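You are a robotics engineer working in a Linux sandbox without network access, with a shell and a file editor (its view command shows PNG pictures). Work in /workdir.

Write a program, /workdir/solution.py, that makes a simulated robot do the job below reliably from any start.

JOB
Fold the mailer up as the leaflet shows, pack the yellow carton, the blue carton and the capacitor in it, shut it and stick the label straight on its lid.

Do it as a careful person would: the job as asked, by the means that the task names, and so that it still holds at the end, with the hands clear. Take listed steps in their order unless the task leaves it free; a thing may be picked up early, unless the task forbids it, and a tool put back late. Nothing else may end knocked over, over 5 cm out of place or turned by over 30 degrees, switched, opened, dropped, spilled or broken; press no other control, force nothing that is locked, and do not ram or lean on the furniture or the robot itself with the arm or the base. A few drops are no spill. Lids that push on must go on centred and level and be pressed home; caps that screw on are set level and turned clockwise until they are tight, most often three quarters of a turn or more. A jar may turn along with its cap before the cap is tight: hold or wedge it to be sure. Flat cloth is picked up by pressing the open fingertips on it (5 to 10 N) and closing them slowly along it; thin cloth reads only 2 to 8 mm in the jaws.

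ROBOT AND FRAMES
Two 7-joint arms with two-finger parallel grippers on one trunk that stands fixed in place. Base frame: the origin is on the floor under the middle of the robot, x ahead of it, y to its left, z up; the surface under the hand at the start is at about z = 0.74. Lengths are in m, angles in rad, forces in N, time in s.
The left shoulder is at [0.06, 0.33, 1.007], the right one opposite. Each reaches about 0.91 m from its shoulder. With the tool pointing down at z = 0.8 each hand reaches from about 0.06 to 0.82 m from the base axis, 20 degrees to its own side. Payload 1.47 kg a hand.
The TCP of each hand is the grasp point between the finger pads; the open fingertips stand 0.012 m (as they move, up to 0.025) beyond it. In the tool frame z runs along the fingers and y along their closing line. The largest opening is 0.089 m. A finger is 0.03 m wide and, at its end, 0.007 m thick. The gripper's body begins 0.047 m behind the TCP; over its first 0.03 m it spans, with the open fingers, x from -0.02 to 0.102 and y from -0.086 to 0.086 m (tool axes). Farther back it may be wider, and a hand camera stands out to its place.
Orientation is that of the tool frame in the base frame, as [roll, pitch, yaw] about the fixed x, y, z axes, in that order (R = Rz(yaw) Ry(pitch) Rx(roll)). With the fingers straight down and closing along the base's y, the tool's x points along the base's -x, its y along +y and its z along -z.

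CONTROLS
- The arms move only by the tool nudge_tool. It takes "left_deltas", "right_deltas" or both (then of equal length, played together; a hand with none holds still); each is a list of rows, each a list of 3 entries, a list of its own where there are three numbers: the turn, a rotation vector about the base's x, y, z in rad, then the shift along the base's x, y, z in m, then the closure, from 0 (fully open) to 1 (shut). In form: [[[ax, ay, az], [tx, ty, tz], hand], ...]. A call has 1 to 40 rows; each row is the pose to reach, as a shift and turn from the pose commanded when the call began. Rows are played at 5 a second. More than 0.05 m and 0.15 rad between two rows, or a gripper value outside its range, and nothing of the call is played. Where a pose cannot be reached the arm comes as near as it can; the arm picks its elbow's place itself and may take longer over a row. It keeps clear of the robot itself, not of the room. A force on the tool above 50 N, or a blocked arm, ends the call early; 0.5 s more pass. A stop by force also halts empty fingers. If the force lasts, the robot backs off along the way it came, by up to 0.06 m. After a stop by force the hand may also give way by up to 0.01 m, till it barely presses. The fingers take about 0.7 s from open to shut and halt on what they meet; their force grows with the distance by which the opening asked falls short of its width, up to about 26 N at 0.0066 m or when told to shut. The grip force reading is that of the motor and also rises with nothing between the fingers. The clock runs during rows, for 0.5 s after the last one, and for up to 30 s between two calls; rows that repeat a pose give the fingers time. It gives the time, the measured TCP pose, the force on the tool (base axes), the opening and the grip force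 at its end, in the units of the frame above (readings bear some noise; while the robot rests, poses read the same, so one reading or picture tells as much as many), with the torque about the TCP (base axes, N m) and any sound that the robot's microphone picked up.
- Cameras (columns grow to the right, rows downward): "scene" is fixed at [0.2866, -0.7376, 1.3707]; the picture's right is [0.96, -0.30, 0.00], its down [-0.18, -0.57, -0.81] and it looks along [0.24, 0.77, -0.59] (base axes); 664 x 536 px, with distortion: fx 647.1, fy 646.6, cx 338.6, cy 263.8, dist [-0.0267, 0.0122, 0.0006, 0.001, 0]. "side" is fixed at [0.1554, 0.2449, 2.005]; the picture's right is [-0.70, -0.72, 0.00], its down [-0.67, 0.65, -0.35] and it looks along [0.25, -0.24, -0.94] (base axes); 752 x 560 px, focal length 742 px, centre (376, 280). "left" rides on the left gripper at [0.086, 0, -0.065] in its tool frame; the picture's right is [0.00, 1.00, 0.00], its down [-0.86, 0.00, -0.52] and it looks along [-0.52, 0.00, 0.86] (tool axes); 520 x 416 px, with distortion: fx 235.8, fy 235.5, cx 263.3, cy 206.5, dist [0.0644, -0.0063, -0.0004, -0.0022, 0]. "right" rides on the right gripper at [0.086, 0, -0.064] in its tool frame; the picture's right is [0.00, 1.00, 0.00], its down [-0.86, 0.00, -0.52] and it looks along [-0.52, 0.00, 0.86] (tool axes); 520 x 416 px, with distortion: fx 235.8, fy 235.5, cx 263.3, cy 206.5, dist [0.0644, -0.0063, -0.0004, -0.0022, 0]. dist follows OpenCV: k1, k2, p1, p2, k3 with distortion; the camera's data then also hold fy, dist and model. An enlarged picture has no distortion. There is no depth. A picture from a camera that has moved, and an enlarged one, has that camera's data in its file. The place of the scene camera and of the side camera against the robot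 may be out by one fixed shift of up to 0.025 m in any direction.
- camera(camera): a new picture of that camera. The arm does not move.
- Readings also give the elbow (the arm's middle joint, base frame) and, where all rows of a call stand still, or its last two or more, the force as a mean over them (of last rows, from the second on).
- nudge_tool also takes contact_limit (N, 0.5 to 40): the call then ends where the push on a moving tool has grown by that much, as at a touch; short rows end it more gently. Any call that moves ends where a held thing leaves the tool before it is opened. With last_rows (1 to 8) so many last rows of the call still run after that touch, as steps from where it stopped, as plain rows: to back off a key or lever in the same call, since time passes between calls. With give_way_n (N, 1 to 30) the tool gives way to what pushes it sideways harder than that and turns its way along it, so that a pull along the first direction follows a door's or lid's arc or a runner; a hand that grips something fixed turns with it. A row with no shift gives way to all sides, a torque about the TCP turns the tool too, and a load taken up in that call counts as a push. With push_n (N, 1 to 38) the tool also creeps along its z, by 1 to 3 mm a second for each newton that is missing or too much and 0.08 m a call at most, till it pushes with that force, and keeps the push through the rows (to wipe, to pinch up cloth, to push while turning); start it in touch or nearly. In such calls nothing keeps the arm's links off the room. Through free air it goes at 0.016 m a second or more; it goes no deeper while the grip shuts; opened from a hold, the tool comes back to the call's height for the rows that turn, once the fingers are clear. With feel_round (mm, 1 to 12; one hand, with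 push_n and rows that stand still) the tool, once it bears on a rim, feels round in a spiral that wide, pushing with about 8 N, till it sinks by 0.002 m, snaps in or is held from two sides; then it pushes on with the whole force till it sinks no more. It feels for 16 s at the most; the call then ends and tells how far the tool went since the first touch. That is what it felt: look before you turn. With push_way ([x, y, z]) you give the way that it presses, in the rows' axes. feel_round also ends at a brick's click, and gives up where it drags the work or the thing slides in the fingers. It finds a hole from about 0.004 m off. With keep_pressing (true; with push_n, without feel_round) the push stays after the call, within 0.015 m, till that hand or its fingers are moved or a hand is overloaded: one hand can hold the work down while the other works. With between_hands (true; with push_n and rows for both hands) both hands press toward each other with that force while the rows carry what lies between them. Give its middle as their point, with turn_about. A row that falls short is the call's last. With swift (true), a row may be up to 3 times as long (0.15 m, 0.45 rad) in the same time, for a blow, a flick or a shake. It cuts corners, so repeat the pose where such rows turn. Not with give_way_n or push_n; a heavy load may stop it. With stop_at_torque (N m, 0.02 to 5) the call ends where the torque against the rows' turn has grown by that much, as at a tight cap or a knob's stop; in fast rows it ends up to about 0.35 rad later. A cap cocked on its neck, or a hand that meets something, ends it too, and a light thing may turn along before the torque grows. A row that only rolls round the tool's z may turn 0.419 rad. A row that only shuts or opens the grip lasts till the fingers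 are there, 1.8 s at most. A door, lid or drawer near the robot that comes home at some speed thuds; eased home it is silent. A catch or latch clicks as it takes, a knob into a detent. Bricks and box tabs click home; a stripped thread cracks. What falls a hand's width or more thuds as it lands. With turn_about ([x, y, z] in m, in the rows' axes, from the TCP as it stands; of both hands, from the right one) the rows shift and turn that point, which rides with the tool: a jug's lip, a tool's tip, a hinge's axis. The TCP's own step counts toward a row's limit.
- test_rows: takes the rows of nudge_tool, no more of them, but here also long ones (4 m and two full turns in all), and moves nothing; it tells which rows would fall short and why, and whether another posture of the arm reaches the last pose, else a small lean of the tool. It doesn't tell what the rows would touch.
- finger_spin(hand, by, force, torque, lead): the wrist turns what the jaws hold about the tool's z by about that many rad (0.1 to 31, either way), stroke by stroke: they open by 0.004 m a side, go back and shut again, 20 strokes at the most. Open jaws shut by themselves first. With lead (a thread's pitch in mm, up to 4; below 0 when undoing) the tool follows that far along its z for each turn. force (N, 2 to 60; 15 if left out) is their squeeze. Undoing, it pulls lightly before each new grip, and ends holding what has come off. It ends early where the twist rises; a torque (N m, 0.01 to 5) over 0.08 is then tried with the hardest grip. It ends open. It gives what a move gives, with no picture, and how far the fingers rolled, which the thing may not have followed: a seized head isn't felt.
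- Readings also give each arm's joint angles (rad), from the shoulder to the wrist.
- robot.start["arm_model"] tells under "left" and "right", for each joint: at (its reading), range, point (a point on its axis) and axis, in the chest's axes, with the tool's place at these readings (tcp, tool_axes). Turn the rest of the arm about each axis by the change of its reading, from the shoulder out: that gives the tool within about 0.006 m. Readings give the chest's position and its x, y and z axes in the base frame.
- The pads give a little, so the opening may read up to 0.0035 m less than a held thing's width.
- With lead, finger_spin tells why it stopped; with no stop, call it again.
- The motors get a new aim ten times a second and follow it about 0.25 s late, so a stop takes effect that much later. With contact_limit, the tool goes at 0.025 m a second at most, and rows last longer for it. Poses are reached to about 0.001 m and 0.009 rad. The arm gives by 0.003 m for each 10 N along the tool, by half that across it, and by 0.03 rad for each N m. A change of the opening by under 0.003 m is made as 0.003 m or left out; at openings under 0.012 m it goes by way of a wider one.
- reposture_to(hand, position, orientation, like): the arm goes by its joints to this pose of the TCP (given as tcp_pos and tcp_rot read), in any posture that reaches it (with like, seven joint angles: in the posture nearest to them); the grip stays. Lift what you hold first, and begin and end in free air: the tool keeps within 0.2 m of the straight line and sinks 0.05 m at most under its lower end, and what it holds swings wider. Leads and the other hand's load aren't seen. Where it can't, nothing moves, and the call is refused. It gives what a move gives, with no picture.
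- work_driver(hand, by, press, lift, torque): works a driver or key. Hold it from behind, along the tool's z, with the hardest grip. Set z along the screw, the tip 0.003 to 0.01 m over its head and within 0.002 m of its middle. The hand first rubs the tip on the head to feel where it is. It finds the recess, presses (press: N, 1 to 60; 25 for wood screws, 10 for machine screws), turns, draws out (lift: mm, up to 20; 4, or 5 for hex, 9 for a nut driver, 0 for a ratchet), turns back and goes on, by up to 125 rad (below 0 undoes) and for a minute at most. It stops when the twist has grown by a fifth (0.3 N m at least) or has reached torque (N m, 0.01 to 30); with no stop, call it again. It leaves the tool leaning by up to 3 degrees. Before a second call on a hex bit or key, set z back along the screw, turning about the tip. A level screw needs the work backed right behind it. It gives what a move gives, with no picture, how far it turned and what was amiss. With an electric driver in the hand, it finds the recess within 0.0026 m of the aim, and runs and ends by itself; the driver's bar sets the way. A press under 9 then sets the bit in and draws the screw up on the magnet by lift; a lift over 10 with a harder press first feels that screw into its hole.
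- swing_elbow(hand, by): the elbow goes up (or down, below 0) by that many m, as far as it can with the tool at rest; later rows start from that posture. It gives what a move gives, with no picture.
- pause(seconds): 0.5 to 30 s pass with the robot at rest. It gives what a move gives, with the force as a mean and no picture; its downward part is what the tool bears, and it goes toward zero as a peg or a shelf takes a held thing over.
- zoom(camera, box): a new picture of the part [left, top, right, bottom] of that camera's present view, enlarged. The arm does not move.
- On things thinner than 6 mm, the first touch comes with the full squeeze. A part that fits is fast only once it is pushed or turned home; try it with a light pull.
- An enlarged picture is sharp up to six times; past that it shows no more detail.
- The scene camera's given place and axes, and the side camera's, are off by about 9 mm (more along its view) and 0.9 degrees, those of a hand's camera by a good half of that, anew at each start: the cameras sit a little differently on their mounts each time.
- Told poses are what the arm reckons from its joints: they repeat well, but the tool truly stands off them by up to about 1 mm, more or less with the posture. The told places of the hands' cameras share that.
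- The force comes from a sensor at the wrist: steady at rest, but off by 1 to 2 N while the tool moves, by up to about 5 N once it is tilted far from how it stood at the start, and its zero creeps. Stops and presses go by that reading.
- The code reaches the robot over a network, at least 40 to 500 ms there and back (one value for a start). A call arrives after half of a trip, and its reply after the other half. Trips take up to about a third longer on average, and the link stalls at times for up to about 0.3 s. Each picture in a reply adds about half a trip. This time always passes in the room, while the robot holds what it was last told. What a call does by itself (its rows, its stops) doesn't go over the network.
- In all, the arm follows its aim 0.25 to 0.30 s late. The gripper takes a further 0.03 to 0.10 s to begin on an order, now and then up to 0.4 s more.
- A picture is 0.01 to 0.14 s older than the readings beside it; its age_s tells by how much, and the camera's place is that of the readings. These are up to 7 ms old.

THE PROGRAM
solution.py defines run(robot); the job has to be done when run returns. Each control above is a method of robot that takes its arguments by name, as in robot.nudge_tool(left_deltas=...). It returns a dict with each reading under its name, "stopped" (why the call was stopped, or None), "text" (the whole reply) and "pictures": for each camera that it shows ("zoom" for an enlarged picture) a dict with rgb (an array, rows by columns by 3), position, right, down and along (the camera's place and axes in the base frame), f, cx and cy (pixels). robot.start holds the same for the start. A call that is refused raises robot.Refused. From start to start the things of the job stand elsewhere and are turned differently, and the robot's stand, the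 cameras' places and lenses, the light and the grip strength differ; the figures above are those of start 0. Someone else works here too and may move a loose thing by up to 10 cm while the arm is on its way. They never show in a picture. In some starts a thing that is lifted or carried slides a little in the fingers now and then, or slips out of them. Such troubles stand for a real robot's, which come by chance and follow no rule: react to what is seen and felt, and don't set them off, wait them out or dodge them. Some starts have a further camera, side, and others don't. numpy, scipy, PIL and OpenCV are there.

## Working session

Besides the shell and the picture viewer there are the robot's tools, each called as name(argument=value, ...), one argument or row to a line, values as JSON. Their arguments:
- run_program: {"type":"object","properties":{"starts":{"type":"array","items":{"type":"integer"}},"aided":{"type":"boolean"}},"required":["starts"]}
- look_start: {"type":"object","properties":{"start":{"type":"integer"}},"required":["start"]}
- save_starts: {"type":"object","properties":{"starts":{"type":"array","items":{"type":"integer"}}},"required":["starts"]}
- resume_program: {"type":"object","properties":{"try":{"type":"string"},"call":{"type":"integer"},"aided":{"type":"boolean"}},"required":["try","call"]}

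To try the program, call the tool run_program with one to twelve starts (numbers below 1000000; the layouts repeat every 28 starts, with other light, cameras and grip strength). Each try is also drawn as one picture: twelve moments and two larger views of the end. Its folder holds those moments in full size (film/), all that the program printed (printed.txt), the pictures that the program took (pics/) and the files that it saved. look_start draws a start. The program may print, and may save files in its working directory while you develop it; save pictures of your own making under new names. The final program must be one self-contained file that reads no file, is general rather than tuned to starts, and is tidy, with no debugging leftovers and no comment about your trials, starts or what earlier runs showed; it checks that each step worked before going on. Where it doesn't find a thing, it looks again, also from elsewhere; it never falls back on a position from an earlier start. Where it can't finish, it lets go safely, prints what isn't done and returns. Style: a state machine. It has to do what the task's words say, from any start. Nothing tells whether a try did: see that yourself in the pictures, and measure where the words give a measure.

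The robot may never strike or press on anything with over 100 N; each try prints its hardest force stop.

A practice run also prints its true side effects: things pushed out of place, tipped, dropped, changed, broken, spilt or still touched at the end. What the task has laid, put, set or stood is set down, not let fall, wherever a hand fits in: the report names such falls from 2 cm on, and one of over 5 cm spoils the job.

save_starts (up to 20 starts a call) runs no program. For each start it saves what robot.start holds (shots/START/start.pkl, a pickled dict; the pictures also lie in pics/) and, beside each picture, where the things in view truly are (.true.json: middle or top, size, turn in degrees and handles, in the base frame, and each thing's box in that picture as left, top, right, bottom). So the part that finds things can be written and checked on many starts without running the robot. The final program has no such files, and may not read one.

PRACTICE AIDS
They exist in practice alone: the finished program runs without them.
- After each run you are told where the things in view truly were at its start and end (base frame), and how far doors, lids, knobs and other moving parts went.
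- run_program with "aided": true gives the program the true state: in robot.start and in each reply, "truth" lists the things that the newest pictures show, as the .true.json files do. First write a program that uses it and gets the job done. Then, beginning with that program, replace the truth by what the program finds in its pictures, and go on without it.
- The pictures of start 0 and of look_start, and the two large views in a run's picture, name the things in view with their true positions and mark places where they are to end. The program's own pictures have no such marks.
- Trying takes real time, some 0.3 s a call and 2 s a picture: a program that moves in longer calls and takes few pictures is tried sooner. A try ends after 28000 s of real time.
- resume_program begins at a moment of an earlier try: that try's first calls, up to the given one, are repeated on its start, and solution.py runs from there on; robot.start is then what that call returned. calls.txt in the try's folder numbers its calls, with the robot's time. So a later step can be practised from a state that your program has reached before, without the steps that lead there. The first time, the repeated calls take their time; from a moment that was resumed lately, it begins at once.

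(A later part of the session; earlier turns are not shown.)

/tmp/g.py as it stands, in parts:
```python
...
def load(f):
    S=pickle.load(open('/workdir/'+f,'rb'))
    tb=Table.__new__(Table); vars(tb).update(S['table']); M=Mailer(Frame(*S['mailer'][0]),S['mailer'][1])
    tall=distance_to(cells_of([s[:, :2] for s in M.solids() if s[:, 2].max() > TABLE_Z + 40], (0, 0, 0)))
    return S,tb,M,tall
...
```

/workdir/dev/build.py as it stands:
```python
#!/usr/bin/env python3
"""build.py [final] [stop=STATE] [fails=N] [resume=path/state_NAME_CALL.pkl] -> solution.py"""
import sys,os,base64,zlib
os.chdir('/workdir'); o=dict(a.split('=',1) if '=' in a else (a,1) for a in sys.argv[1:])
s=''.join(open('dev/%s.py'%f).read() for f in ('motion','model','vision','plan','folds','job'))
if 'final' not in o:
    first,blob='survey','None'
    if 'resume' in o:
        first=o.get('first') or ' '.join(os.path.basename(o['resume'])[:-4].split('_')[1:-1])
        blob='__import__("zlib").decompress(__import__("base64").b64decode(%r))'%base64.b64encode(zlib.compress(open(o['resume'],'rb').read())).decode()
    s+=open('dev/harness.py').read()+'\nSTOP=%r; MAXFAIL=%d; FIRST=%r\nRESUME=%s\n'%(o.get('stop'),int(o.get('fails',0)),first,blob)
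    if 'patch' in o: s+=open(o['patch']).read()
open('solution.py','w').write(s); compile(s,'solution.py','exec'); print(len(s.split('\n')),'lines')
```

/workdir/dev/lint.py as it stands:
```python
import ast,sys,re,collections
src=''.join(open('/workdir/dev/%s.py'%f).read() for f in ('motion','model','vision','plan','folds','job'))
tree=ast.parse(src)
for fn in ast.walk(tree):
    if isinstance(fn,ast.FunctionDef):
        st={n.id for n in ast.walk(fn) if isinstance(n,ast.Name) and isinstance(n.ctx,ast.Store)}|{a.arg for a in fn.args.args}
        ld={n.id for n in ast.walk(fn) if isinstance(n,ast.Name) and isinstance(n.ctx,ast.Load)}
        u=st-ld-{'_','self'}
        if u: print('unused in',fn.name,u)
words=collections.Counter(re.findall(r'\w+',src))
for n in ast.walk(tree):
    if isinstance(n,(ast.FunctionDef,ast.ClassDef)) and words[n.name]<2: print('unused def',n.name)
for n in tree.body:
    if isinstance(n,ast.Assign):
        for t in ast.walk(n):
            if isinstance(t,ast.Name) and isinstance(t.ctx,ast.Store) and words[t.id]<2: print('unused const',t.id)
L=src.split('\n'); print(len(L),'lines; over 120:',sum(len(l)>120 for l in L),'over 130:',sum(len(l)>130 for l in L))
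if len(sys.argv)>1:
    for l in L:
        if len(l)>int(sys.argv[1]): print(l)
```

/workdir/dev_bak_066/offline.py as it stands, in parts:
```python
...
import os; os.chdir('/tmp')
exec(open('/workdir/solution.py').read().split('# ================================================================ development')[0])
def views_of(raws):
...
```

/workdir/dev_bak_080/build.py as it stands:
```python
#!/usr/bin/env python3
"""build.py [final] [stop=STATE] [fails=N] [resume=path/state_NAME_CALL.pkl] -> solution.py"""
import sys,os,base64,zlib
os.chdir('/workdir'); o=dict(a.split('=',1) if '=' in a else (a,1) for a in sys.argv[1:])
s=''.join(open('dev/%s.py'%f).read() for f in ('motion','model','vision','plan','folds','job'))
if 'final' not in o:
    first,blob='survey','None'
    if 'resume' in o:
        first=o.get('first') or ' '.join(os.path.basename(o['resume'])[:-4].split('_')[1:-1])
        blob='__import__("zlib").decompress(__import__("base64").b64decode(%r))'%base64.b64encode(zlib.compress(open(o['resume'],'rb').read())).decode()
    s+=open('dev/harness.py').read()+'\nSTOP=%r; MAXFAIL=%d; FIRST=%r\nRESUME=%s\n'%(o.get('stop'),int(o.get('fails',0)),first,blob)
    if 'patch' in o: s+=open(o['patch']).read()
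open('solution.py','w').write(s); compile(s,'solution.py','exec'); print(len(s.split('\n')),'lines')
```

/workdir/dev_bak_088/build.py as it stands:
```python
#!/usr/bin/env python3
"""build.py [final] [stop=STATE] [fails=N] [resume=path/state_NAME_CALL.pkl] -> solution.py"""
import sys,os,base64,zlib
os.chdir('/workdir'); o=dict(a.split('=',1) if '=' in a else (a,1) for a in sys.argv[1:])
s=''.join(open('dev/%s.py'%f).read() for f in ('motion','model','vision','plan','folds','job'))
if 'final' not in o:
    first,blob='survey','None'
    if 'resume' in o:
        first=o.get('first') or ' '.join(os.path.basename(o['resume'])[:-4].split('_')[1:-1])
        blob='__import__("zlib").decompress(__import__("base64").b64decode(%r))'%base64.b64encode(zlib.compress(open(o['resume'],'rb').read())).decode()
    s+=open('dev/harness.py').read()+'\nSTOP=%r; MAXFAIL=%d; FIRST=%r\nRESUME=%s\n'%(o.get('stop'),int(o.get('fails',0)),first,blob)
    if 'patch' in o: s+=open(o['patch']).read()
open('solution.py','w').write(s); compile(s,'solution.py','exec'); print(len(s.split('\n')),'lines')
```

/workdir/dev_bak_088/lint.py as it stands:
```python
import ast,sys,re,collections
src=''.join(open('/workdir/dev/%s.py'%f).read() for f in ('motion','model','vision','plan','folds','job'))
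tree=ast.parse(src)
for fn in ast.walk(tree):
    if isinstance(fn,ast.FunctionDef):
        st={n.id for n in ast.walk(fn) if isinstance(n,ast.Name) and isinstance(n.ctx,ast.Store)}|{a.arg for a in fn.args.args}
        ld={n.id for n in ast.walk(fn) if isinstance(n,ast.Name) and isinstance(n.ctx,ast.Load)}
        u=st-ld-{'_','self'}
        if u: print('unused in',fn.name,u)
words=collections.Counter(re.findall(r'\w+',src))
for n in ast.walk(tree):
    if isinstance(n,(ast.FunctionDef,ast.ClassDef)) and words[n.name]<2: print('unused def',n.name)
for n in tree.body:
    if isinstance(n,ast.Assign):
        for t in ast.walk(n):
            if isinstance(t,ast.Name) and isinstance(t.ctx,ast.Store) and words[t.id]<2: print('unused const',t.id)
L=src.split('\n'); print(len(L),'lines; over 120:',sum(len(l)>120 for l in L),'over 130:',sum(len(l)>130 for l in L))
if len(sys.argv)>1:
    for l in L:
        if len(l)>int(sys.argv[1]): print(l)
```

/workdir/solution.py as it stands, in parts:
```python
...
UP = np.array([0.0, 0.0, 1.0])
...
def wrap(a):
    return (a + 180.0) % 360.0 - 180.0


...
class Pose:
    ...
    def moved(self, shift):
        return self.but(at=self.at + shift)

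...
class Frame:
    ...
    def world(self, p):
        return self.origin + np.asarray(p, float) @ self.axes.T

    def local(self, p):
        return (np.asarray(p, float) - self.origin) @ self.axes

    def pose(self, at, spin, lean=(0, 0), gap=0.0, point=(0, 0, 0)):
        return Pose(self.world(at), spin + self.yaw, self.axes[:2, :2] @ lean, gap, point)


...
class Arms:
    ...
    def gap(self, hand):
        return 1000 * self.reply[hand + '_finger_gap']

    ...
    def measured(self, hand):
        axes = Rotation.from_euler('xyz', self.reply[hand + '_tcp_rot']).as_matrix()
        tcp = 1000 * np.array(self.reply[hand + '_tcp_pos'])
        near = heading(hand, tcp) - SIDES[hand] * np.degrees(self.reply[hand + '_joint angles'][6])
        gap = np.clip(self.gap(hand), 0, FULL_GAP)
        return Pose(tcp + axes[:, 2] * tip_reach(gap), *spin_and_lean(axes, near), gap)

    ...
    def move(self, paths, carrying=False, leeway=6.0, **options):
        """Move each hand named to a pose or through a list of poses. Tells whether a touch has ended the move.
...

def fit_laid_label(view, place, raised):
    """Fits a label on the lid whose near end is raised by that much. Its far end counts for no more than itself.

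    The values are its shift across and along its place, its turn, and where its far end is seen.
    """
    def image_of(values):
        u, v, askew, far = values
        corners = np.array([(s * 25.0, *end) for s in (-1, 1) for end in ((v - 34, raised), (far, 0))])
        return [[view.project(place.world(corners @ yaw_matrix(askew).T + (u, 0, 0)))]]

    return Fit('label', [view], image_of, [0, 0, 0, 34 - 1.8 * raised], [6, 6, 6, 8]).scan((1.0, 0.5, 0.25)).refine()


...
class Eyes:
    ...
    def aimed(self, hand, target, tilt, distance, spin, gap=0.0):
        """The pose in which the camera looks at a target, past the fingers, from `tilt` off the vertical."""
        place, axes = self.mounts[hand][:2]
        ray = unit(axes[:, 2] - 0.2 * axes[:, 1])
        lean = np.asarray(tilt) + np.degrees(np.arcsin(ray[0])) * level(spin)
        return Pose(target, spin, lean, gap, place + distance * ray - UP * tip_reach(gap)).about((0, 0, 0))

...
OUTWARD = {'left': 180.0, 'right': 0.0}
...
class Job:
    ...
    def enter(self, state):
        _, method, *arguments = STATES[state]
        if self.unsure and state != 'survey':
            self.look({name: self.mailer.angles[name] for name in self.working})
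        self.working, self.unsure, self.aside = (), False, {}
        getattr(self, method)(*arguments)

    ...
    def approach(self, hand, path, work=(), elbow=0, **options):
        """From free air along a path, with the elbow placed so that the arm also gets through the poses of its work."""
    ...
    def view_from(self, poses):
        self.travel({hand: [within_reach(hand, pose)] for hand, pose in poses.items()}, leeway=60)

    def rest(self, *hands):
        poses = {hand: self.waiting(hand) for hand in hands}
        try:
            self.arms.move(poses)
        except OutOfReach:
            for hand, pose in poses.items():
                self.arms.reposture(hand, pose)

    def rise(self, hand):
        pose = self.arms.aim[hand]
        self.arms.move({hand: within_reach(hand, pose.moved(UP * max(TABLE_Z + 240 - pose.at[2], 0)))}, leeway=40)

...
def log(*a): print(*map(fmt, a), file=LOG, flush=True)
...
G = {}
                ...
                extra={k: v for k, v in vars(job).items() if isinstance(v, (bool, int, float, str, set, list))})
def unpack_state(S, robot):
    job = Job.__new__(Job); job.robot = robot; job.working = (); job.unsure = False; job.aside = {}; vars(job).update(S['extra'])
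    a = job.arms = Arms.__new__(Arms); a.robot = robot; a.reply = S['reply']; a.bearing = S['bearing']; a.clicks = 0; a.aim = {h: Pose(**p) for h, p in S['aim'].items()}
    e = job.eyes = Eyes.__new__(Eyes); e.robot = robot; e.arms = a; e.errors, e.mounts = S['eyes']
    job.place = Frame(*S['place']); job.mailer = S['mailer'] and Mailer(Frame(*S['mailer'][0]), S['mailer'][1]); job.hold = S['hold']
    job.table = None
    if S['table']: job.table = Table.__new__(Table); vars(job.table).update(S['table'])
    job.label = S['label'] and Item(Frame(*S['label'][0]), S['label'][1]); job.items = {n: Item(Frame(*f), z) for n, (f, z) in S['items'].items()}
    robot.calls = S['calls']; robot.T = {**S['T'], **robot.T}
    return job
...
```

```bash
cd /workdir && cat > dev/patch_flick.py <<'EOF'

def on_box(job, u):
    r = G['r']; F = job.mailer.frame
    job.view_from({'left': job.eyes.aimed('left', F.world((u, 0, 60)), (0, 0), 330, OUTWARD['left'] + F.yaw)})
    r.camera(camera='left'); T = r.fresh
    if 'label' not in T or 'mailer lid' not in T: return list(T)
    return np.r_[1000 * (np.array(T['label']['centre']) - T['mailer lid']['centre']) @ F.axes, wrap(T['label']['yaw'] - F.yaw), F.local(1000 * np.array(T['mailer lid']['centre']))[0]]
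def flick_test(job):
    arms, F = job.arms, job.mailer.frame
    before = on_box(job, 0)
    p = F.pose((-190, 0, 25), OUTWARD['left'])
    job.approach('left', [p.moved(UP * 150), p], leeway=30)
    arms.move({'left': p.moved(F.axes @ (140, 0, 0))}, step=145, swift=True, dwell=3, leeway=40)
    arms.move({'left': arms.aim['left'].moved(F.axes @ (-20, 0, 10))}, leeway=40)
    job.rise('left')
    log('REL flick', before, on_box(job, 50)); job.rest('left')
_insp = Job.inspect
def inspect(self):
    _insp(self)
    try: flick_test(self)
    except Exception: log('REL failed', traceback.format_exc())
Job.inspect = inspect
EOF
python3 dev/build.py final && python3 dev/lint.py 120; python3 -m pyflakes solution.py 2>&1 | head
# dry run of the label states against a stand-in robot, to catch slips of the pen
cat > /tmp/dry.py <<'EOF'
import pickle,sys,os,numpy as np
from scipy.spatial.transform import Rotation as R
os.chdir('/tmp'); src=open('/workdir/solution.py').read(); ns={}; exec(src,ns)
S=pickle.load(open('/workdir/runs/086_start137/state_stick_399.pkl','rb'))
class Fake:
    class Refused(Exception): pass
    def __init__(s): s.r=dict(S['reply']); s.start=s.r; s.r['stopped']=None; s.r['text']=''; s.label=True
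    def nudge_tool(s,**k):
        for h in ('left','right'):
            d=k.get(h+'_deltas')
            if d:
                prev=np.zeros(6)
                for row in d:
                    cur=np.r_[row[0],row[1]]; lim=3 if k.get('swift') else 1
                    assert np.linalg.norm((cur-prev)[3:])<=0.05*lim+1e-9,(h,cur-prev); prev=cur
                a,t,g=d[-1]
                s.r=dict(s.r); s.r[h+'_tcp_pos']=list(np.array(s.r[h+'_tcp_pos'])+t)
                s.r[h+'_tcp_rot']=list((R.from_rotvec(a)*R.from_euler('xyz',s.r[h+'_tcp_rot'])).as_euler('xyz'))
                if h=='right' and g<1: s.label=False
                s.r[h+'_finger_gap']=max(0.089*(1-g),0.0004 if h=='right' and s.label else 0)
        return s.r
    def test_rows(s,**k): return dict(text='every')
    def reposture_to(s,**k): raise s.Refused()
    def camera(s,**k): return s.r
r=ns['G']['r']=ns['Proxy'](Fake()); ns['G']['t0']=0
job=ns['G']['job']=ns['unpack_state'](S,r)
class F: support=1.0; values=np.array([0.5,1,0.2,30])
ns['fit_laid_label']=lambda *a:F; ns['Eyes'].shoot=lambda *a:None; ns['Job'].look=lambda *a,**k:{'lid':90}
for st in ('stick','smooth','inspect'): job.enter(st)
EOF
python3 dev/build.py fails=30 patch=dev/patch_flick.py && python3 /tmp/dry.py && sed 's/ J\[[^]]*\]//g; s/\[[^]]*\] g/g/g' /tmp/log.txt | cut -c1-130
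```

```text
2107 lines
2107 lines; over 120: 0 over 130: 0
python3.13: No module named pyflakes
2279 lines
== stick call 399 t911 real1798257712 J [79,-34,-52,125,-27,79,127] [-3,10,3,162,13,-61,-93]
  . 401 t911 aim_label r [20,-21.9,147.5] g0.4 | Ltop=90 Lfe=89 Lout=90 Lw=95 Lin=89 Lbe=90 lid=91 Rtop=86 F=89 LAB [397.1,70.3,17
  . 402 t911 aim_label r [20,-21.9,71.5] g0.4 | LAB [397.1,70.3,174] yaw-9 tilt 46 
  . 403 t911 view_from l [53.8,-22.2,198.8] g0.0 | 
  . 404 t911 stick_label r [20,-21.9,75.5] g0.4 | LAB [397.1,70.3,174] yaw-9 tilt 46 
  . 406 t911 pin l [20,21.8,64.7] g0.0 | 
  . 407 t911 bear l [19,20.3,64.7] g0.0 | 
  . 408 t911 stick_label l [19,20.3,64.7] g0.0 r [20,-21,80.2] g10.0 | LAB [397.1,70.3,174] yaw-9 tilt 46 
  . 409 t911 stick_label l [19,20.3,64.7] g0.0 r [20,-26,80.2] g10.0 | LAB [397.1,70.3,174] yaw-9 tilt 46 
  . 410 t911 ease l [20,21.8,68.6] g0.0 | 
  . 411 t911 stick_label l [20,22,71] g0.0 | LAB [397.1,70.3,174] yaw-9 tilt 46 
  . 412 t911 stick_label r [20,-50,80.2] g10.0 | LAB [397.1,70.3,174] yaw-9 tilt 46 
  . 413 t911 stick_label r [20,-55.9,86.5] g0.0 | LAB [397.1,70.3,174] yaw-9 tilt 46 
  . 414 t911 stick_label l [20,22,64.5] g0.0 | LAB [397.1,70.3,174] yaw-9 tilt 46 
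  . 415 t911 bear l [18.7,20,64.5] g0.0 | 
  . 416 t911 stick_label l [18.7,20,64.5] g0.0 r [20,-21.9,69.5] g0.0 | LAB [397.1,70.3,174] yaw-9 tilt 46 
  . 417 t911 bear l [18.7,20,64.5] g0.0 r [21.1,-23.3,69.5] g0.0 | 
  . 418 t911 ease l [20,22,69.7] g0.0 r [21.1,-23.3,69.5] g0.0 | 
  . 419 t911 back_out l [20,22,114.7] g0.0 r [21.1,-23.3,69.5] g0.0 | 
  . 420 t911 rise l [20,22,240] g0.0 r [21.1,-23.3,69.5] g0.0 | 
  . 421 t911 rest l [-229.3,-106.3,260] g0.0 r [21.1,-23.3,69.5] g0.0 | 
  . 422 t911 ease r [20,-21.9,73.4] g0.0 | 
  . 423 t911 stick_label r [20,-122,212] g0.0 | LAB [397.1,70.3,174] yaw-9 tilt 46 
  . repo 424 r 0 [-3,10,3,162,13,-61,-93] [-3,10,3,162,13,-61,-93] 0.0s
== smooth call 424 t911 real1798257712 J [79,-34,-52,125,-27,79,127] [-3,10,3,162,13,-61,-93]
  . 425 t911 view_from l [53.8,-22,198.6] g0.0 r [230.2,-84.7,260] g0.0 | 
  . 427 t911 smooth_label l [10.4,28,169] g0.0 | LAB [397.1,70.3,174] yaw-9 tilt 46 
  . 429 t911 smooth_label l [30.6,-26,69] g0.0 | LAB [397.1,70.3,174] yaw-9 tilt 46 
  . 430 t911 back_out l [30.6,-26,114] g0.0 | 
  . 431 t911 rise l [30.6,-26,240] g0.0 | 
  . 432 t911 rest l [-229.3,-106.3,260] g0.0 | 
== inspect call 432 t911 real1798257712 J [79,-34,-52,125,-27,79,127] [-3,10,3,162,13,-61,-93]
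  . 433 t911 view_from l [53.8,-22,198.6] g0.0 | 
  . 434 t911 rest l [-229.3,-106.3,260] g0.0 r [230.2,-84.7,260] g0.0 | 
  . 435 t911 view_from l [22.2,-39.1,276.6] g0.0 | 
  . 438 t911 flick_test l [-190,0,25] g0.0 | 
  . 439 t911 flick_test l [-50,0,25] g0.0 | 
  . 440 t911 flick_test l [-70,0,35] g0.0 | 
  . 441 t911 rise l [-70,0,240] g0.0 | 
  . 442 t911 view_from l [42.7,-69.5,276.6] g0.0 | 
REL flick [398.1,71.8,116,-9.3,-1] [398.1,71.8,116,-9.3,-1]
  . 444 t911 rest l [-229.3,-106.3,260] g0.0 | 
```

run_program(
  starts=[180,181,182,183,184,185,186,187,188,189,190,191],
  aided=true,
)

```text
start 180: the program ran to its end; ended at 1246 s after 485 calls; force stops 0; side effects: none; picture: runs/112_start180/film.png
truly, at the start (base frame, m): mailer middle [0.529, 0.02, 0.741], turned -135.0 degrees; yellow carton middle [0.654, 0.363, 0.749], turned 77.0 degrees; mailer inside top [0.532, 0.017, 0.743], turned -135.0 degrees; blue carton middle [0.495, 0.373, 0.748], turned 137.0 degrees; capacitor middle [0.399, 0.206, 0.749], turned 136.0 degrees; label middle [0.384, -0.256, 0.816], turned -81.0 degrees; mailer right wall top middle [0.424, -0.085, 0.741], turned to -0.0 degrees (shut 90.0, open 0.0); mailer right inner wall middle [0.402, -0.108, 0.741], turned to -0.0 degrees (shut 90.0, open 0.0); mailer right outer wall middle [0.448, -0.062, 0.741], turned to -0.0 degrees (shut 90.0, open 0.0); mailer right front ear middle [0.399, 0.001, 0.741], turned to -0.0 degrees (shut 90.0, open 0.0); label feeder middle [0.432, -0.249, 0.777], turned -81.0 degrees; mailer right back ear middle [0.511, -0.111, 0.741], turned to 0.0 degrees (shut 90.0, open 0.0); mailer front wall middle [0.472, 0.077, 0.741], turned to 0.0 degrees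 (shut 90.0, open 0.0); mailer left front ear middle [0.546, 0.15, 0.741], turned to -0.0 degrees (shut 90.0, open 0.0); mailer back wall middle [0.587, -0.037, 0.741], turned to -0.0 degrees (shut 90.0, open 0.0); mailer right lid wing middle [0.575, -0.162, 0.741], turned to 0.0 degrees (shut 90.0, open 0.0)
truly, at the end (base frame, m): mailer middle [0.545, 0.1, 0.741], turned -75.0 degrees; yellow carton middle [0.529, 0.146, 0.752], turned -166.0 degrees; mailer inside top [0.549, 0.101, 0.743], turned -75.0 degrees; blue carton middle [0.551, 0.07, 0.751], turned 105.0 degrees; capacitor middle [0.54, 0.104, 0.752], turned 18.0 degrees; label middle [0.548, 0.08, 0.8], turned -74.0 degrees; mailer right wall top middle [0.567, 0.021, 0.8], turned to 92.2 degrees (shut 90.0, open 0.0); mailer right front ear middle [0.539, 0.013, 0.77], turned to 89.4 degrees (shut 90.0, open 0.0); mailer right lid wing middle [0.565, 0.03, 0.777], turned to 94.0 degrees (shut 90.0, open 0.0); mailer right outer wall middle [0.568, 0.017, 0.771], turned to 89.5 degrees (shut 90.0, open 0.0); mailer right inner wall middle [0.566, 0.024, 0.772], turned to 87.1 degrees (shut 90.0, open 0.0); mailer right back ear middle [0.594, 0.028, 0.769], turned to 89.5 degrees (shut 90.0, open 0.0); mailer lid middle [0.546, 0.1, 0.798], turned to 91.2 degrees (shut 90.0, open 0.0); label feeder middle [0.432, -0.249, 0.777], turned -81.0 degrees; mailer left wall top middle [0.524, 0.18, 0.8], turned to 91.8 degrees (shut 90.0, open 0.0); mailer front wall middle [0.495, 0.087, 0.771], turned to 89.3 degrees (shut 90.0, open 0.0)
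truly, parts that move: mailer right wall top turns from 90 (shut) to 0 (open) degrees: -0 at the start, -0.9 to 99.5 on the way, 92.2 at the end; mailer right inner wall turns from 90 (shut) to 0 (open) degrees: -0 at the start, -0 to 109.3 on the way, 87.1 at the end; mailer right outer wall turns from 90 (shut) to 0 (open) degrees: -0 at the start, -0 to 90.4 on the way, 89.5 at the end; mailer right front ear turns from 90 (shut) to 0 (open) degrees: -0 at the start, -8.3 to 151.6 on the way, 89.4 at the end; mailer right back ear turns from 90 (shut) to 0 (open) degrees: 0 at the start, -24 to 147 on the way, 89.5 at the end; mailer front wall turns from 90 (shut) to 0 (open) degrees: 0 at the start, 0 to 140.5 on the way, 89.3 at the end; mailer left front ear turns from 90 (shut) to 0 (open) degrees: -0 at the start, -8.3 to 149.2 on the way, 89.4 at the end; mailer back wall turns from 90 (shut) to 0 (open) degrees: -0 at the start, -0 to 146.6 on the way, 91.1 at the end
The mailer is folded, packed, shut and labelled.

start 181: the program ran to its end; ended at 1007 s after 439 calls; force stops 0; side effects: none; picture: runs/112_start181/film.png
truly, at the start (base frame, m): mailer middle [0.497, 0.146, 0.741], turned -76.0 degrees; yellow carton middle [0.607, 0.402, 0.749], turned 176.0 degrees; mailer inside top [0.501, 0.147, 0.743], turned -76.0 degrees; blue carton middle [0.417, 0.441, 0.748], turned -98.0 degrees; capacitor middle [0.38, 0.275, 0.749], turned -134.0 degrees; label middle [0.577, -0.13, 0.816], turned -114.0 degrees; mailer right front ear middle [0.446, 0.024, 0.741], turned to -0.0 degrees (shut 90.0, open 0.0); mailer right outer wall middle [0.526, 0.034, 0.741], turned to -0.0 degrees (shut 90.0, open 0.0); mailer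 right wall top middle [0.534, 0.002, 0.741], turned to -0.0 degrees (shut 90.0, open 0.0); mailer right inner wall middle [0.542, -0.029, 0.741], turned to -0.0 degrees (shut 90.0, open 0.0); mailer front wall middle [0.419, 0.126, 0.741], turned to 0.0 degrees (shut 90.0, open 0.0); mailer right back ear middle [0.6, 0.064, 0.741], turned to 0.0 degrees (shut 90.0, open 0.0); mailer back wall middle [0.576, 0.166, 0.741], turned to -0.0 degrees (shut 90.0, open 0.0); label feeder middle [0.621, -0.15, 0.777], turned -114.0 degrees; mailer left front ear middle [0.394, 0.228, 0.741], turned to -0.0 degrees (shut 90.0, open 0.0); mailer right lid wing middle [0.676, 0.092, 0.741], turned to 0.0 degrees (shut 90.0, open 0.0)
truly, at the end (base frame, m): mailer middle [0.494, 0.017, 0.741], turned -87.0 degrees; yellow carton middle [0.49, 0.07, 0.752], turned 5.0 degrees; mailer inside top [0.498, 0.017, 0.743], turned -87.0 degrees; blue carton middle [0.495, -0.009, 0.751], turned -177.0 degrees; capacitor middle [0.493, 0.026, 0.752], turned -177.0 degrees; label middle [0.494, -0.002, 0.8], turned -87.0 degrees; mailer right wall top middle [0.497, -0.065, 0.8], turned to 93.0 degrees (shut 90.0, open 0.0); mailer right front ear middle [0.468, -0.067, 0.77], turned to 89.4 degrees (shut 90.0, open 0.0); mailer right lid wing middle [0.498, -0.056, 0.777], turned to 93.6 degrees (shut 90.0, open 0.0); mailer right outer wall middle [0.497, -0.069, 0.771], turned to 89.5 degrees (shut 90.0, open 0.0); mailer right inner wall middle [0.497, -0.062, 0.771], turned to 86.3 degrees (shut 90.0, open 0.0); mailer right back ear middle [0.526, -0.064, 0.769], turned to 89.5 degrees (shut 90.0, open 0.0); mailer lid middle [0.494, 0.017, 0.798], turned to 91.3 degrees (shut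 90.0, open 0.0); mailer front wall middle [0.442, 0.015, 0.771], turned to 89.3 degrees (shut 90.0, open 0.0); mailer left wall top middle [0.49, 0.1, 0.8], turned to 91.7 degrees (shut 90.0, open 0.0); mailer tuck flap middle [0.445, 0.015, 0.77], turned to 88.3 degrees (shut 90.0, open 0.0)
truly, parts that move: mailer right front ear turns from 90 (shut) to 0 (open) degrees: -0 at the start, -7.5 to 147.2 on the way, 89.4 at the end; mailer right outer wall turns from 90 (shut) to 0 (open) degrees: -0 at the start, -0 to 90.4 on the way, 89.5 at the end; mailer right wall top turns from 90 (shut) to 0 (open) degrees: -0 at the start, -1 to 99.4 on the way, 93 at the end; mailer right inner wall turns from 90 (shut) to 0 (open) degrees: -0 at the start, -0 to 108.9 on the way, 86.3 at the end; mailer front wall turns from 90 (shut) to 0 (open) degrees: 0 at the start, 0 to 140.1 on the way, 89.3 at the end; mailer right back ear turns from 90 (shut) to 0 (open) degrees: 0 at the start, -20.4 to 150.7 on the way, 89.5 at the end; mailer back wall turns from 90 (shut) to 0 (open) degrees: -0 at the start, -0 to 145.3 on the way, 91.1 at the end; mailer left front ear turns from 90 (shut) to 0 (open) degrees: -0 at the start, -7.5 to 149 on the way, 89.4 at the end
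The mailer is folded, packed, shut and labelled.

start 182: the program ran to its end; ended at 1059 s after 469 calls; force stops 0; side effects: none; picture: runs/112_start182/film.png
truly, at the start (base frame, m): mailer middle [0.535, 0.114, 0.741], turned -73.0 degrees; yellow carton middle [0.65, 0.439, 0.749], turned -115.0 degrees; mailer inside top [0.538, 0.115, 0.743], turned -73.0 degrees; blue carton middle [0.549, 0.424, 0.748], turned 122.0 degrees; capacitor middle [0.759, 0.404, 0.749], turned -47.0 degrees; label middle [0.583, -0.226, 0.816], turned -95.0 degrees; mailer left inner wall middle [0.482, 0.287, 0.741], turned to -0.0 degrees (shut 90.0, open 0.0); mailer left wall top middle [0.491, 0.256, 0.741], turned to -0.0 degrees (shut 90.0, open 0.0); mailer left outer wall middle [0.501, 0.225, 0.741], turned to -0.0 degrees (shut 90.0, open 0.0); mailer left front ear middle [0.428, 0.192, 0.741], turned to -0.0 degrees (shut 90.0, open 0.0); mailer right front ear middle [0.489, -0.009, 0.741], turned to -0.0 degrees (shut 90.0, open 0.0); mailer left back ear middle [0.58, 0.238, 0.741], turned to 0.0 degrees (shut 90.0, open 0.0); mailer front wall middle [0.457, 0.091, 0.741], turned to 0.0 degrees (shut 90.0, open 0.0); mailer right outer wall middle [0.568, 0.004, 0.741], turned to -0.0 degrees (shut 90.0, open 0.0); mailer right wall top middle [0.578, -0.028, 0.741], turned to -0.0 degrees (shut 90.0, open 0.0); mailer right inner wall middle [0.587, -0.058, 0.741], turned to -0.0 degrees (shut 90.0, open 0.0)
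truly, at the end (base frame, m): mailer middle [0.549, 0.136, 0.741], turned -80.0 degrees; yellow carton middle [0.537, 0.178, 0.752], turned 13.0 degrees; mailer inside top [0.553, 0.137, 0.743], turned -80.0 degrees; blue carton middle [0.552, 0.109, 0.751], turned 99.0 degrees; capacitor middle [0.545, 0.144, 0.752], turned 10.0 degrees; label middle [0.552, 0.116, 0.801], turned -81.0 degrees; mailer right wall top middle [0.562, 0.055, 0.801], turned to 90.1 degrees (shut 90.0, open 0.0); mailer right front ear middle [0.534, 0.05, 0.77], turned to 89.4 degrees (shut 90.0, open 0.0); mailer right lid wing middle [0.561, 0.064, 0.778], turned to 94.0 degrees (shut 90.0, open 0.0); mailer right outer wall middle [0.563, 0.051, 0.771], turned to 89.5 degrees (shut 90.0, open 0.0); mailer right inner wall middle [0.562, 0.058, 0.772], turned to 89.2 degrees (shut 90.0, open 0.0); mailer right back ear middle [0.591, 0.06, 0.769], turned to 89.5 degrees (shut 90.0, open 0.0); mailer lid middle [0.549, 0.136, 0.8], turned to 89.9 degrees (shut 90.0, open 0.0); mailer tuck flap middle [0.5, 0.128, 0.773], turned to 89.7 degrees (shut 90.0, open 0.0); mailer front wall middle [0.497, 0.128, 0.771], turned to 89.3 degrees (shut 90.0, open 0.0); mailer left wall top middle [0.535, 0.218, 0.8], turned to 91.7 degrees (shut 90.0, open 0.0)
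truly, parts that move: mailer left inner wall turns from 90 (shut) to 0 (open) degrees: -0 at the start, -0 to 109.1 on the way, 87.6 at the end; mailer left wall top turns from 90 (shut) to 0 (open) degrees: -0 at the start, -0.2 to 98.2 on the way, 91.7 at the end; mailer left outer wall turns from 90 (shut) to 0 (open) degrees: -0 at the start, -0 to 90.4 on the way, 89.5 at the end; mailer left front ear turns from 90 (shut) to 0 (open) degrees: -0 at the start, -6.7 to 149.1 on the way, 89.4 at the end; mailer right front ear turns from 90 (shut) to 0 (open) degrees: -0 at the start, -6.7 to 145.7 on the way, 89.4 at the end; mailer left back ear turns from 90 (shut) to 0 (open) degrees: 0 at the start, -18.3 to 151.8 on the way, 89.5 at the end; mailer front wall turns from 90 (shut) to 0 (open) degrees: 0 at the start, 0 to 139.6 on the way, 89.3 at the end; mailer right outer wall turns from 90 (shut) to 0 (open) degrees: -0 at the start, -0 to 90.4 on the way, 89.5 at the end
The mailer is folded, packed, shut and labelled.

start 183: the program ran to its end; ended at 1156 s after 479 calls; force stops 0; side effects: none; picture: runs/112_start183/film.png
truly, at the start (base frame, m): mailer middle [0.686, -0.009, 0.741], turned 112.0 degrees; yellow carton middle [0.707, 0.251, 0.749], turned -150.0 degrees; mailer inside top [0.682, -0.011, 0.743], turned 112.0 degrees; blue carton middle [0.617, 0.355, 0.748], turned 32.0 degrees; capacitor middle [0.473, 0.133, 0.749], turned 57.0 degrees; label middle [0.593, -0.321, 0.816], turned -124.0 degrees; mailer tuck flap middle [0.467, -0.098, 0.741], turned to -0.0 degrees (shut 90.0, open 0.0); mailer left lid wing middle [0.573, -0.158, 0.741], turned to 0.0 degrees (shut 90.0, open 0.0); mailer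 lid middle [0.537, -0.069, 0.741], turned to -0.0 degrees (shut 90.0, open 0.0); mailer right lid wing middle [0.501, 0.02, 0.741], turned to 0.0 degrees (shut 90.0, open 0.0); mailer back wall middle [0.61, -0.04, 0.741], turned to -0.0 degrees (shut 90.0, open 0.0); mailer left back ear middle [0.651, -0.136, 0.741], turned to 0.0 degrees (shut 90.0, open 0.0); label feeder middle [0.633, -0.349, 0.777], turned -124.0 degrees; mailer right inner wall middle [0.618, 0.158, 0.741], turned to -0.0 degrees (shut 90.0, open 0.0); mailer right wall top middle [0.63, 0.128, 0.741], turned to -0.0 degrees (shut 90.0, open 0.0); mailer right back ear middle [0.573, 0.058, 0.741], turned to 0.0 degrees (shut 90.0, open 0.0)
truly, at the end (base frame, m): mailer middle [0.475, -0.056, 0.741], turned -90.0 degrees; yellow carton middle [0.471, -0.009, 0.752], turned 178.0 degrees; mailer inside top [0.479, -0.056, 0.743], turned -90.0 degrees; blue carton middle [0.472, -0.087, 0.751], turned -89.0 degrees; capacitor middle [0.473, -0.052, 0.752], turned 1.0 degrees; label middle [0.474, -0.078, 0.8], turned -91.0 degrees; mailer right wall top middle [0.475, -0.139, 0.8], turned to 91.2 degrees (shut 90.0, open 0.0); mailer right front ear middle [0.445, -0.139, 0.77], turned to 89.4 degrees (shut 90.0, open 0.0); mailer right lid wing middle [0.476, -0.129, 0.777], turned to 94.3 degrees (shut 90.0, open 0.0); mailer right outer wall middle [0.475, -0.142, 0.771], turned to 89.5 degrees (shut 90.0, open 0.0); mailer right inner wall middle [0.475, -0.135, 0.772], turned to 88.1 degrees (shut 90.0, open 0.0); mailer right back ear middle [0.503, -0.139, 0.769], turned to 89.5 degrees (shut 90.0, open 0.0); mailer lid middle [0.476, -0.056, 0.798], turned to 91.4 degrees (shut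 90.0, open 0.0); mailer front wall middle [0.423, -0.056, 0.771], turned to 89.3 degrees (shut 90.0, open 0.0); mailer left wall top middle [0.476, 0.026, 0.801], turned to 88.9 degrees (shut 90.0, open 0.0); mailer tuck flap middle [0.426, -0.056, 0.77], turned to 88.1 degrees (shut 90.0, open 0.0)
truly, parts that move: mailer tuck flap turns from 90 (shut) to 0 (open) degrees: -0 at the start, -0.4 to 127.6 on the way, 88.1 at the end; mailer left lid wing turns from 90 (shut) to 0 (open) degrees: 0 at the start, 0 to 163.6 on the way, 89 at the end; mailer lid turns from 90 (shut) to 0 (open) degrees: -0 at the start, -5.9 to 91.5 on the way, 91.4 at the end; mailer right lid wing turns from 90 (shut) to 0 (open) degrees: 0 at the start, 0 to 161.2 on the way, 94.3 at the end; mailer back wall turns from 90 (shut) to 0 (open) degrees: -0 at the start, -0 to 145.3 on the way, 91.1 at the end; mailer left back ear turns from 90 (shut) to 0 (open) degrees: 0 at the start, -20.3 to 150.4 on the way, 89.5 at the end; mailer right inner wall turns from 90 (shut) to 0 (open) degrees: -0 at the start, -0 to 108.7 on the way, 88.1 at the end; mailer right wall top turns from 90 (shut) to 0 (open) degrees: -0 at the start, -0.9 to 98.7 on the way, 91.2 at the end
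The mailer is folded, packed, shut and labelled.

start 184: the program ran to its end; ended at 1042 s after 451 calls; force stops 0; side effects: none; picture: runs/112_start184/film.png
truly, at the start (base frame, m): mailer middle [0.545, 0.016, 0.741], turned -108.0 degrees; yellow carton middle [0.524, 0.242, 0.749], turned 57.0 degrees; mailer inside top [0.548, 0.015, 0.743], turned -108.0 degrees; blue carton middle [0.737, 0.246, 0.748], turned 81.0 degrees; capacitor middle [0.764, 0.168, 0.749], turned 143.0 degrees; label middle [0.66, -0.338, 0.816], turned -75.0 degrees; mailer right inner wall middle [0.488, -0.155, 0.741], turned to -0.0 degrees (shut 90.0, open 0.0); mailer right wall top middle [0.498, -0.125, 0.741], turned to -0.0 degrees (shut 90.0, open 0.0); mailer right front ear middle [0.436, -0.059, 0.741], turned to -0.0 degrees (shut 90.0, open 0.0); mailer right outer wall middle [0.509, -0.094, 0.741], turned to -0.0 degrees (shut 90.0, open 0.0); mailer left front ear middle [0.502, 0.141, 0.741], turned to -0.0 degrees (shut 90.0, open 0.0); mailer right back ear middle [0.587, -0.109, 0.741], turned to 0.0 degrees (shut 90.0, open 0.0); mailer front wall middle [0.468, 0.041, 0.741], turned to 0.0 degrees (shut 90.0, open 0.0); mailer left outer wall middle [0.581, 0.126, 0.741], turned to -0.0 degrees (shut 90.0, open 0.0); mailer left wall top middle [0.591, 0.157, 0.741], turned to -0.0 degrees (shut 90.0, open 0.0); mailer left inner wall middle [0.601, 0.187, 0.741], turned to -0.0 degrees (shut 90.0, open 0.0)
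truly, at the end (base frame, m): mailer middle [0.512, -0.062, 0.741], turned -94.0 degrees; yellow carton middle [0.514, -0.01, 0.752], turned -3.0 degrees; blue carton middle [0.508, -0.089, 0.751], turned -4.0 degrees; capacitor middle [0.513, -0.054, 0.752], turned 177.0 degrees; label middle [0.509, -0.081, 0.8], turned -94.0 degrees; mailer right wall top middle [0.507, -0.144, 0.8], turned to 93.0 degrees (shut 90.0, open 0.0); mailer right front ear middle [0.477, -0.142, 0.77], turned to 89.4 degrees (shut 90.0, open 0.0); mailer right lid wing middle [0.508, -0.135, 0.777], turned to 93.7 degrees (shut 90.0, open 0.0); mailer right outer wall middle [0.506, -0.147, 0.771], turned to 89.5 degrees (shut 90.0, open 0.0); mailer right inner wall middle [0.507, -0.14, 0.771], turned to 86.3 degrees (shut 90.0, open 0.0); mailer lid middle [0.512, -0.062, 0.798], turned to 91.5 degrees (shut 90.0, open 0.0); mailer left wall top middle [0.517, 0.021, 0.801], turned to 90.0 degrees (shut 90.0, open 0.0); mailer front wall middle [0.46, -0.058, 0.771], turned to 89.3 degrees (shut 90.0, open 0.0); mailer tuck flap middle [0.463, -0.058, 0.77], turned to 88.1 degrees (shut 90.0, open 0.0); mailer left front ear middle [0.488, 0.023, 0.77], turned to 89.4 degrees (shut 90.0, open 0.0); mailer left outer wall middle [0.518, 0.024, 0.771], turned to 89.5 degrees (shut 90.0, open 0.0)
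truly, parts that move: mailer right inner wall turns from 90 (shut) to 0 (open) degrees: -0 at the start, -0 to 109 on the way, 86.3 at the end; mailer right wall top turns from 90 (shut) to 0 (open) degrees: -0 at the start, -0.9 to 99.4 on the way, 93 at the end; mailer right front ear turns from 90 (shut) to 0 (open) degrees: -0 at the start, -5 to 152.3 on the way, 89.4 at the end; mailer right outer wall turns from 90 (shut) to 0 (open) degrees: -0 at the start, -0 to 90.4 on the way, 89.5 at the end; mailer left front ear turns from 90 (shut) to 0 (open) degrees: -0 at the start, -5 to 148.7 on the way, 89.4 at the end; mailer right back ear turns from 90 (shut) to 0 (open) degrees: 0 at the start, -20.5 to 147.9 on the way, 89.5 at the end; mailer front wall turns from 90 (shut) to 0 (open) degrees: 0 at the start, 0 to 138.3 on the way, 89.3 at the end; mailer left outer wall turns from 90 (shut) to 0 (open) degrees: -0 at the start, -0 to 90.4 on the way, 89.5 at the end
The mailer is folded, packed, shut and labelled.

start 185: the program ran to its end; ended at 1116 s after 485 calls; force stops 0; side effects: none; picture: runs/112_start185/film.png
truly, at the start (base frame, m): mailer middle [0.448, 0.028, 0.741], turned -117.0 degrees; yellow carton middle [0.437, 0.261, 0.749], turned 85.0 degrees; mailer inside top [0.452, 0.026, 0.743], turned -117.0 degrees; blue carton middle [0.625, 0.215, 0.748], turned 42.0 degrees; capacitor middle [0.433, 0.343, 0.749], turned 103.0 degrees; label middle [0.537, -0.279, 0.816], turned -77.0 degrees; mailer right outer wall middle [0.396, -0.074, 0.741], turned to -0.0 degrees (shut 90.0, open 0.0); mailer right wall top middle [0.38, -0.104, 0.741], turned to -0.0 degrees (shut 90.0, open 0.0); mailer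 right inner wall middle [0.366, -0.132, 0.741], turned to -0.0 degrees (shut 90.0, open 0.0); mailer right front ear middle [0.33, -0.029, 0.741], turned to -0.0 degrees (shut 90.0, open 0.0); mailer right back ear middle [0.471, -0.101, 0.741], turned to 0.0 degrees (shut 90.0, open 0.0); mailer front wall middle [0.377, 0.065, 0.741], turned to 0.0 degrees (shut 90.0, open 0.0); mailer back wall middle [0.521, -0.009, 0.741], turned to -0.0 degrees (shut 90.0, open 0.0); mailer left front ear middle [0.426, 0.158, 0.741], turned to -0.0 degrees (shut 90.0, open 0.0); mailer right lid wing middle [0.547, -0.131, 0.741], turned to 0.0 degrees (shut 90.0, open 0.0); mailer left inner wall middle [0.531, 0.189, 0.741], turned to -0.0 degrees (shut 90.0, open 0.0)
truly, at the end (base frame, m): mailer middle [0.516, 0.087, 0.741], turned -82.0 degrees; yellow carton middle [0.51, 0.14, 0.752], turned 8.0 degrees; mailer inside top [0.52, 0.087, 0.743], turned -82.0 degrees; blue carton middle [0.518, 0.057, 0.751], turned -83.0 degrees; capacitor middle [0.516, 0.102, 0.752], turned 10.0 degrees; label middle [0.518, 0.067, 0.8], turned -82.0 degrees; mailer right wall top middle [0.528, 0.005, 0.801], turned to 90.2 degrees (shut 90.0, open 0.0); mailer right front ear middle [0.499, 0.001, 0.77], turned to 89.4 degrees (shut 90.0, open 0.0); mailer right lid wing middle [0.528, 0.014, 0.777], turned to 93.6 degrees (shut 90.0, open 0.0); mailer right outer wall middle [0.528, 0.001, 0.771], turned to 89.5 degrees (shut 90.0, open 0.0); mailer right inner wall middle [0.527, 0.008, 0.772], turned to 89.1 degrees (shut 90.0, open 0.0); mailer lid middle [0.517, 0.087, 0.798], turned to 91.2 degrees (shut 90.0, open 0.0); mailer front wall middle [0.465, 0.079, 0.771],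 turned to 89.3 degrees (shut 90.0, open 0.0); mailer tuck flap middle [0.468, 0.08, 0.77], turned to 88.3 degrees (shut 90.0, open 0.0); label feeder middle [0.585, -0.268, 0.777], turned -77.0 degrees; mailer left wall top middle [0.505, 0.168, 0.8], turned to 91.4 degrees (shut 90.0, open 0.0)
truly, parts that move: mailer right outer wall turns from 90 (shut) to 0 (open) degrees: -0 at the start, -0 to 90.4 on the way, 89.5 at the end; mailer right wall top turns from 90 (shut) to 0 (open) degrees: -0 at the start, -0.9 to 98.5 on the way, 90.2 at the end; mailer right inner wall turns from 90 (shut) to 0 (open) degrees: -0 at the start, -0 to 108.7 on the way, 89.1 at the end; mailer right front ear turns from 90 (shut) to 0 (open) degrees: -0 at the start, -4.8 to 147.4 on the way, 89.4 at the end; mailer right back ear turns from 90 (shut) to 0 (open) degrees: 0 at the start, -19.6 to 148.1 on the way, 89.4 at the end; mailer front wall turns from 90 (shut) to 0 (open) degrees: 0 at the start, 0 to 138.2 on the way, 89.3 at the end; mailer back wall turns from 90 (shut) to 0 (open) degrees: -0 at the start, -0 to 145 on the way, 91.1 at the end; mailer left front ear turns from 90 (shut) to 0 (open) degrees: -0 at the start, -4.8 to 141.9 on the way, 89.4 at the end
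The mailer is folded, packed, shut and labelled.

start 186: the program ran to its end; ended at 1173 s after 529 calls; force stops 0; side effects: none; picture: runs/112_start186/film.png
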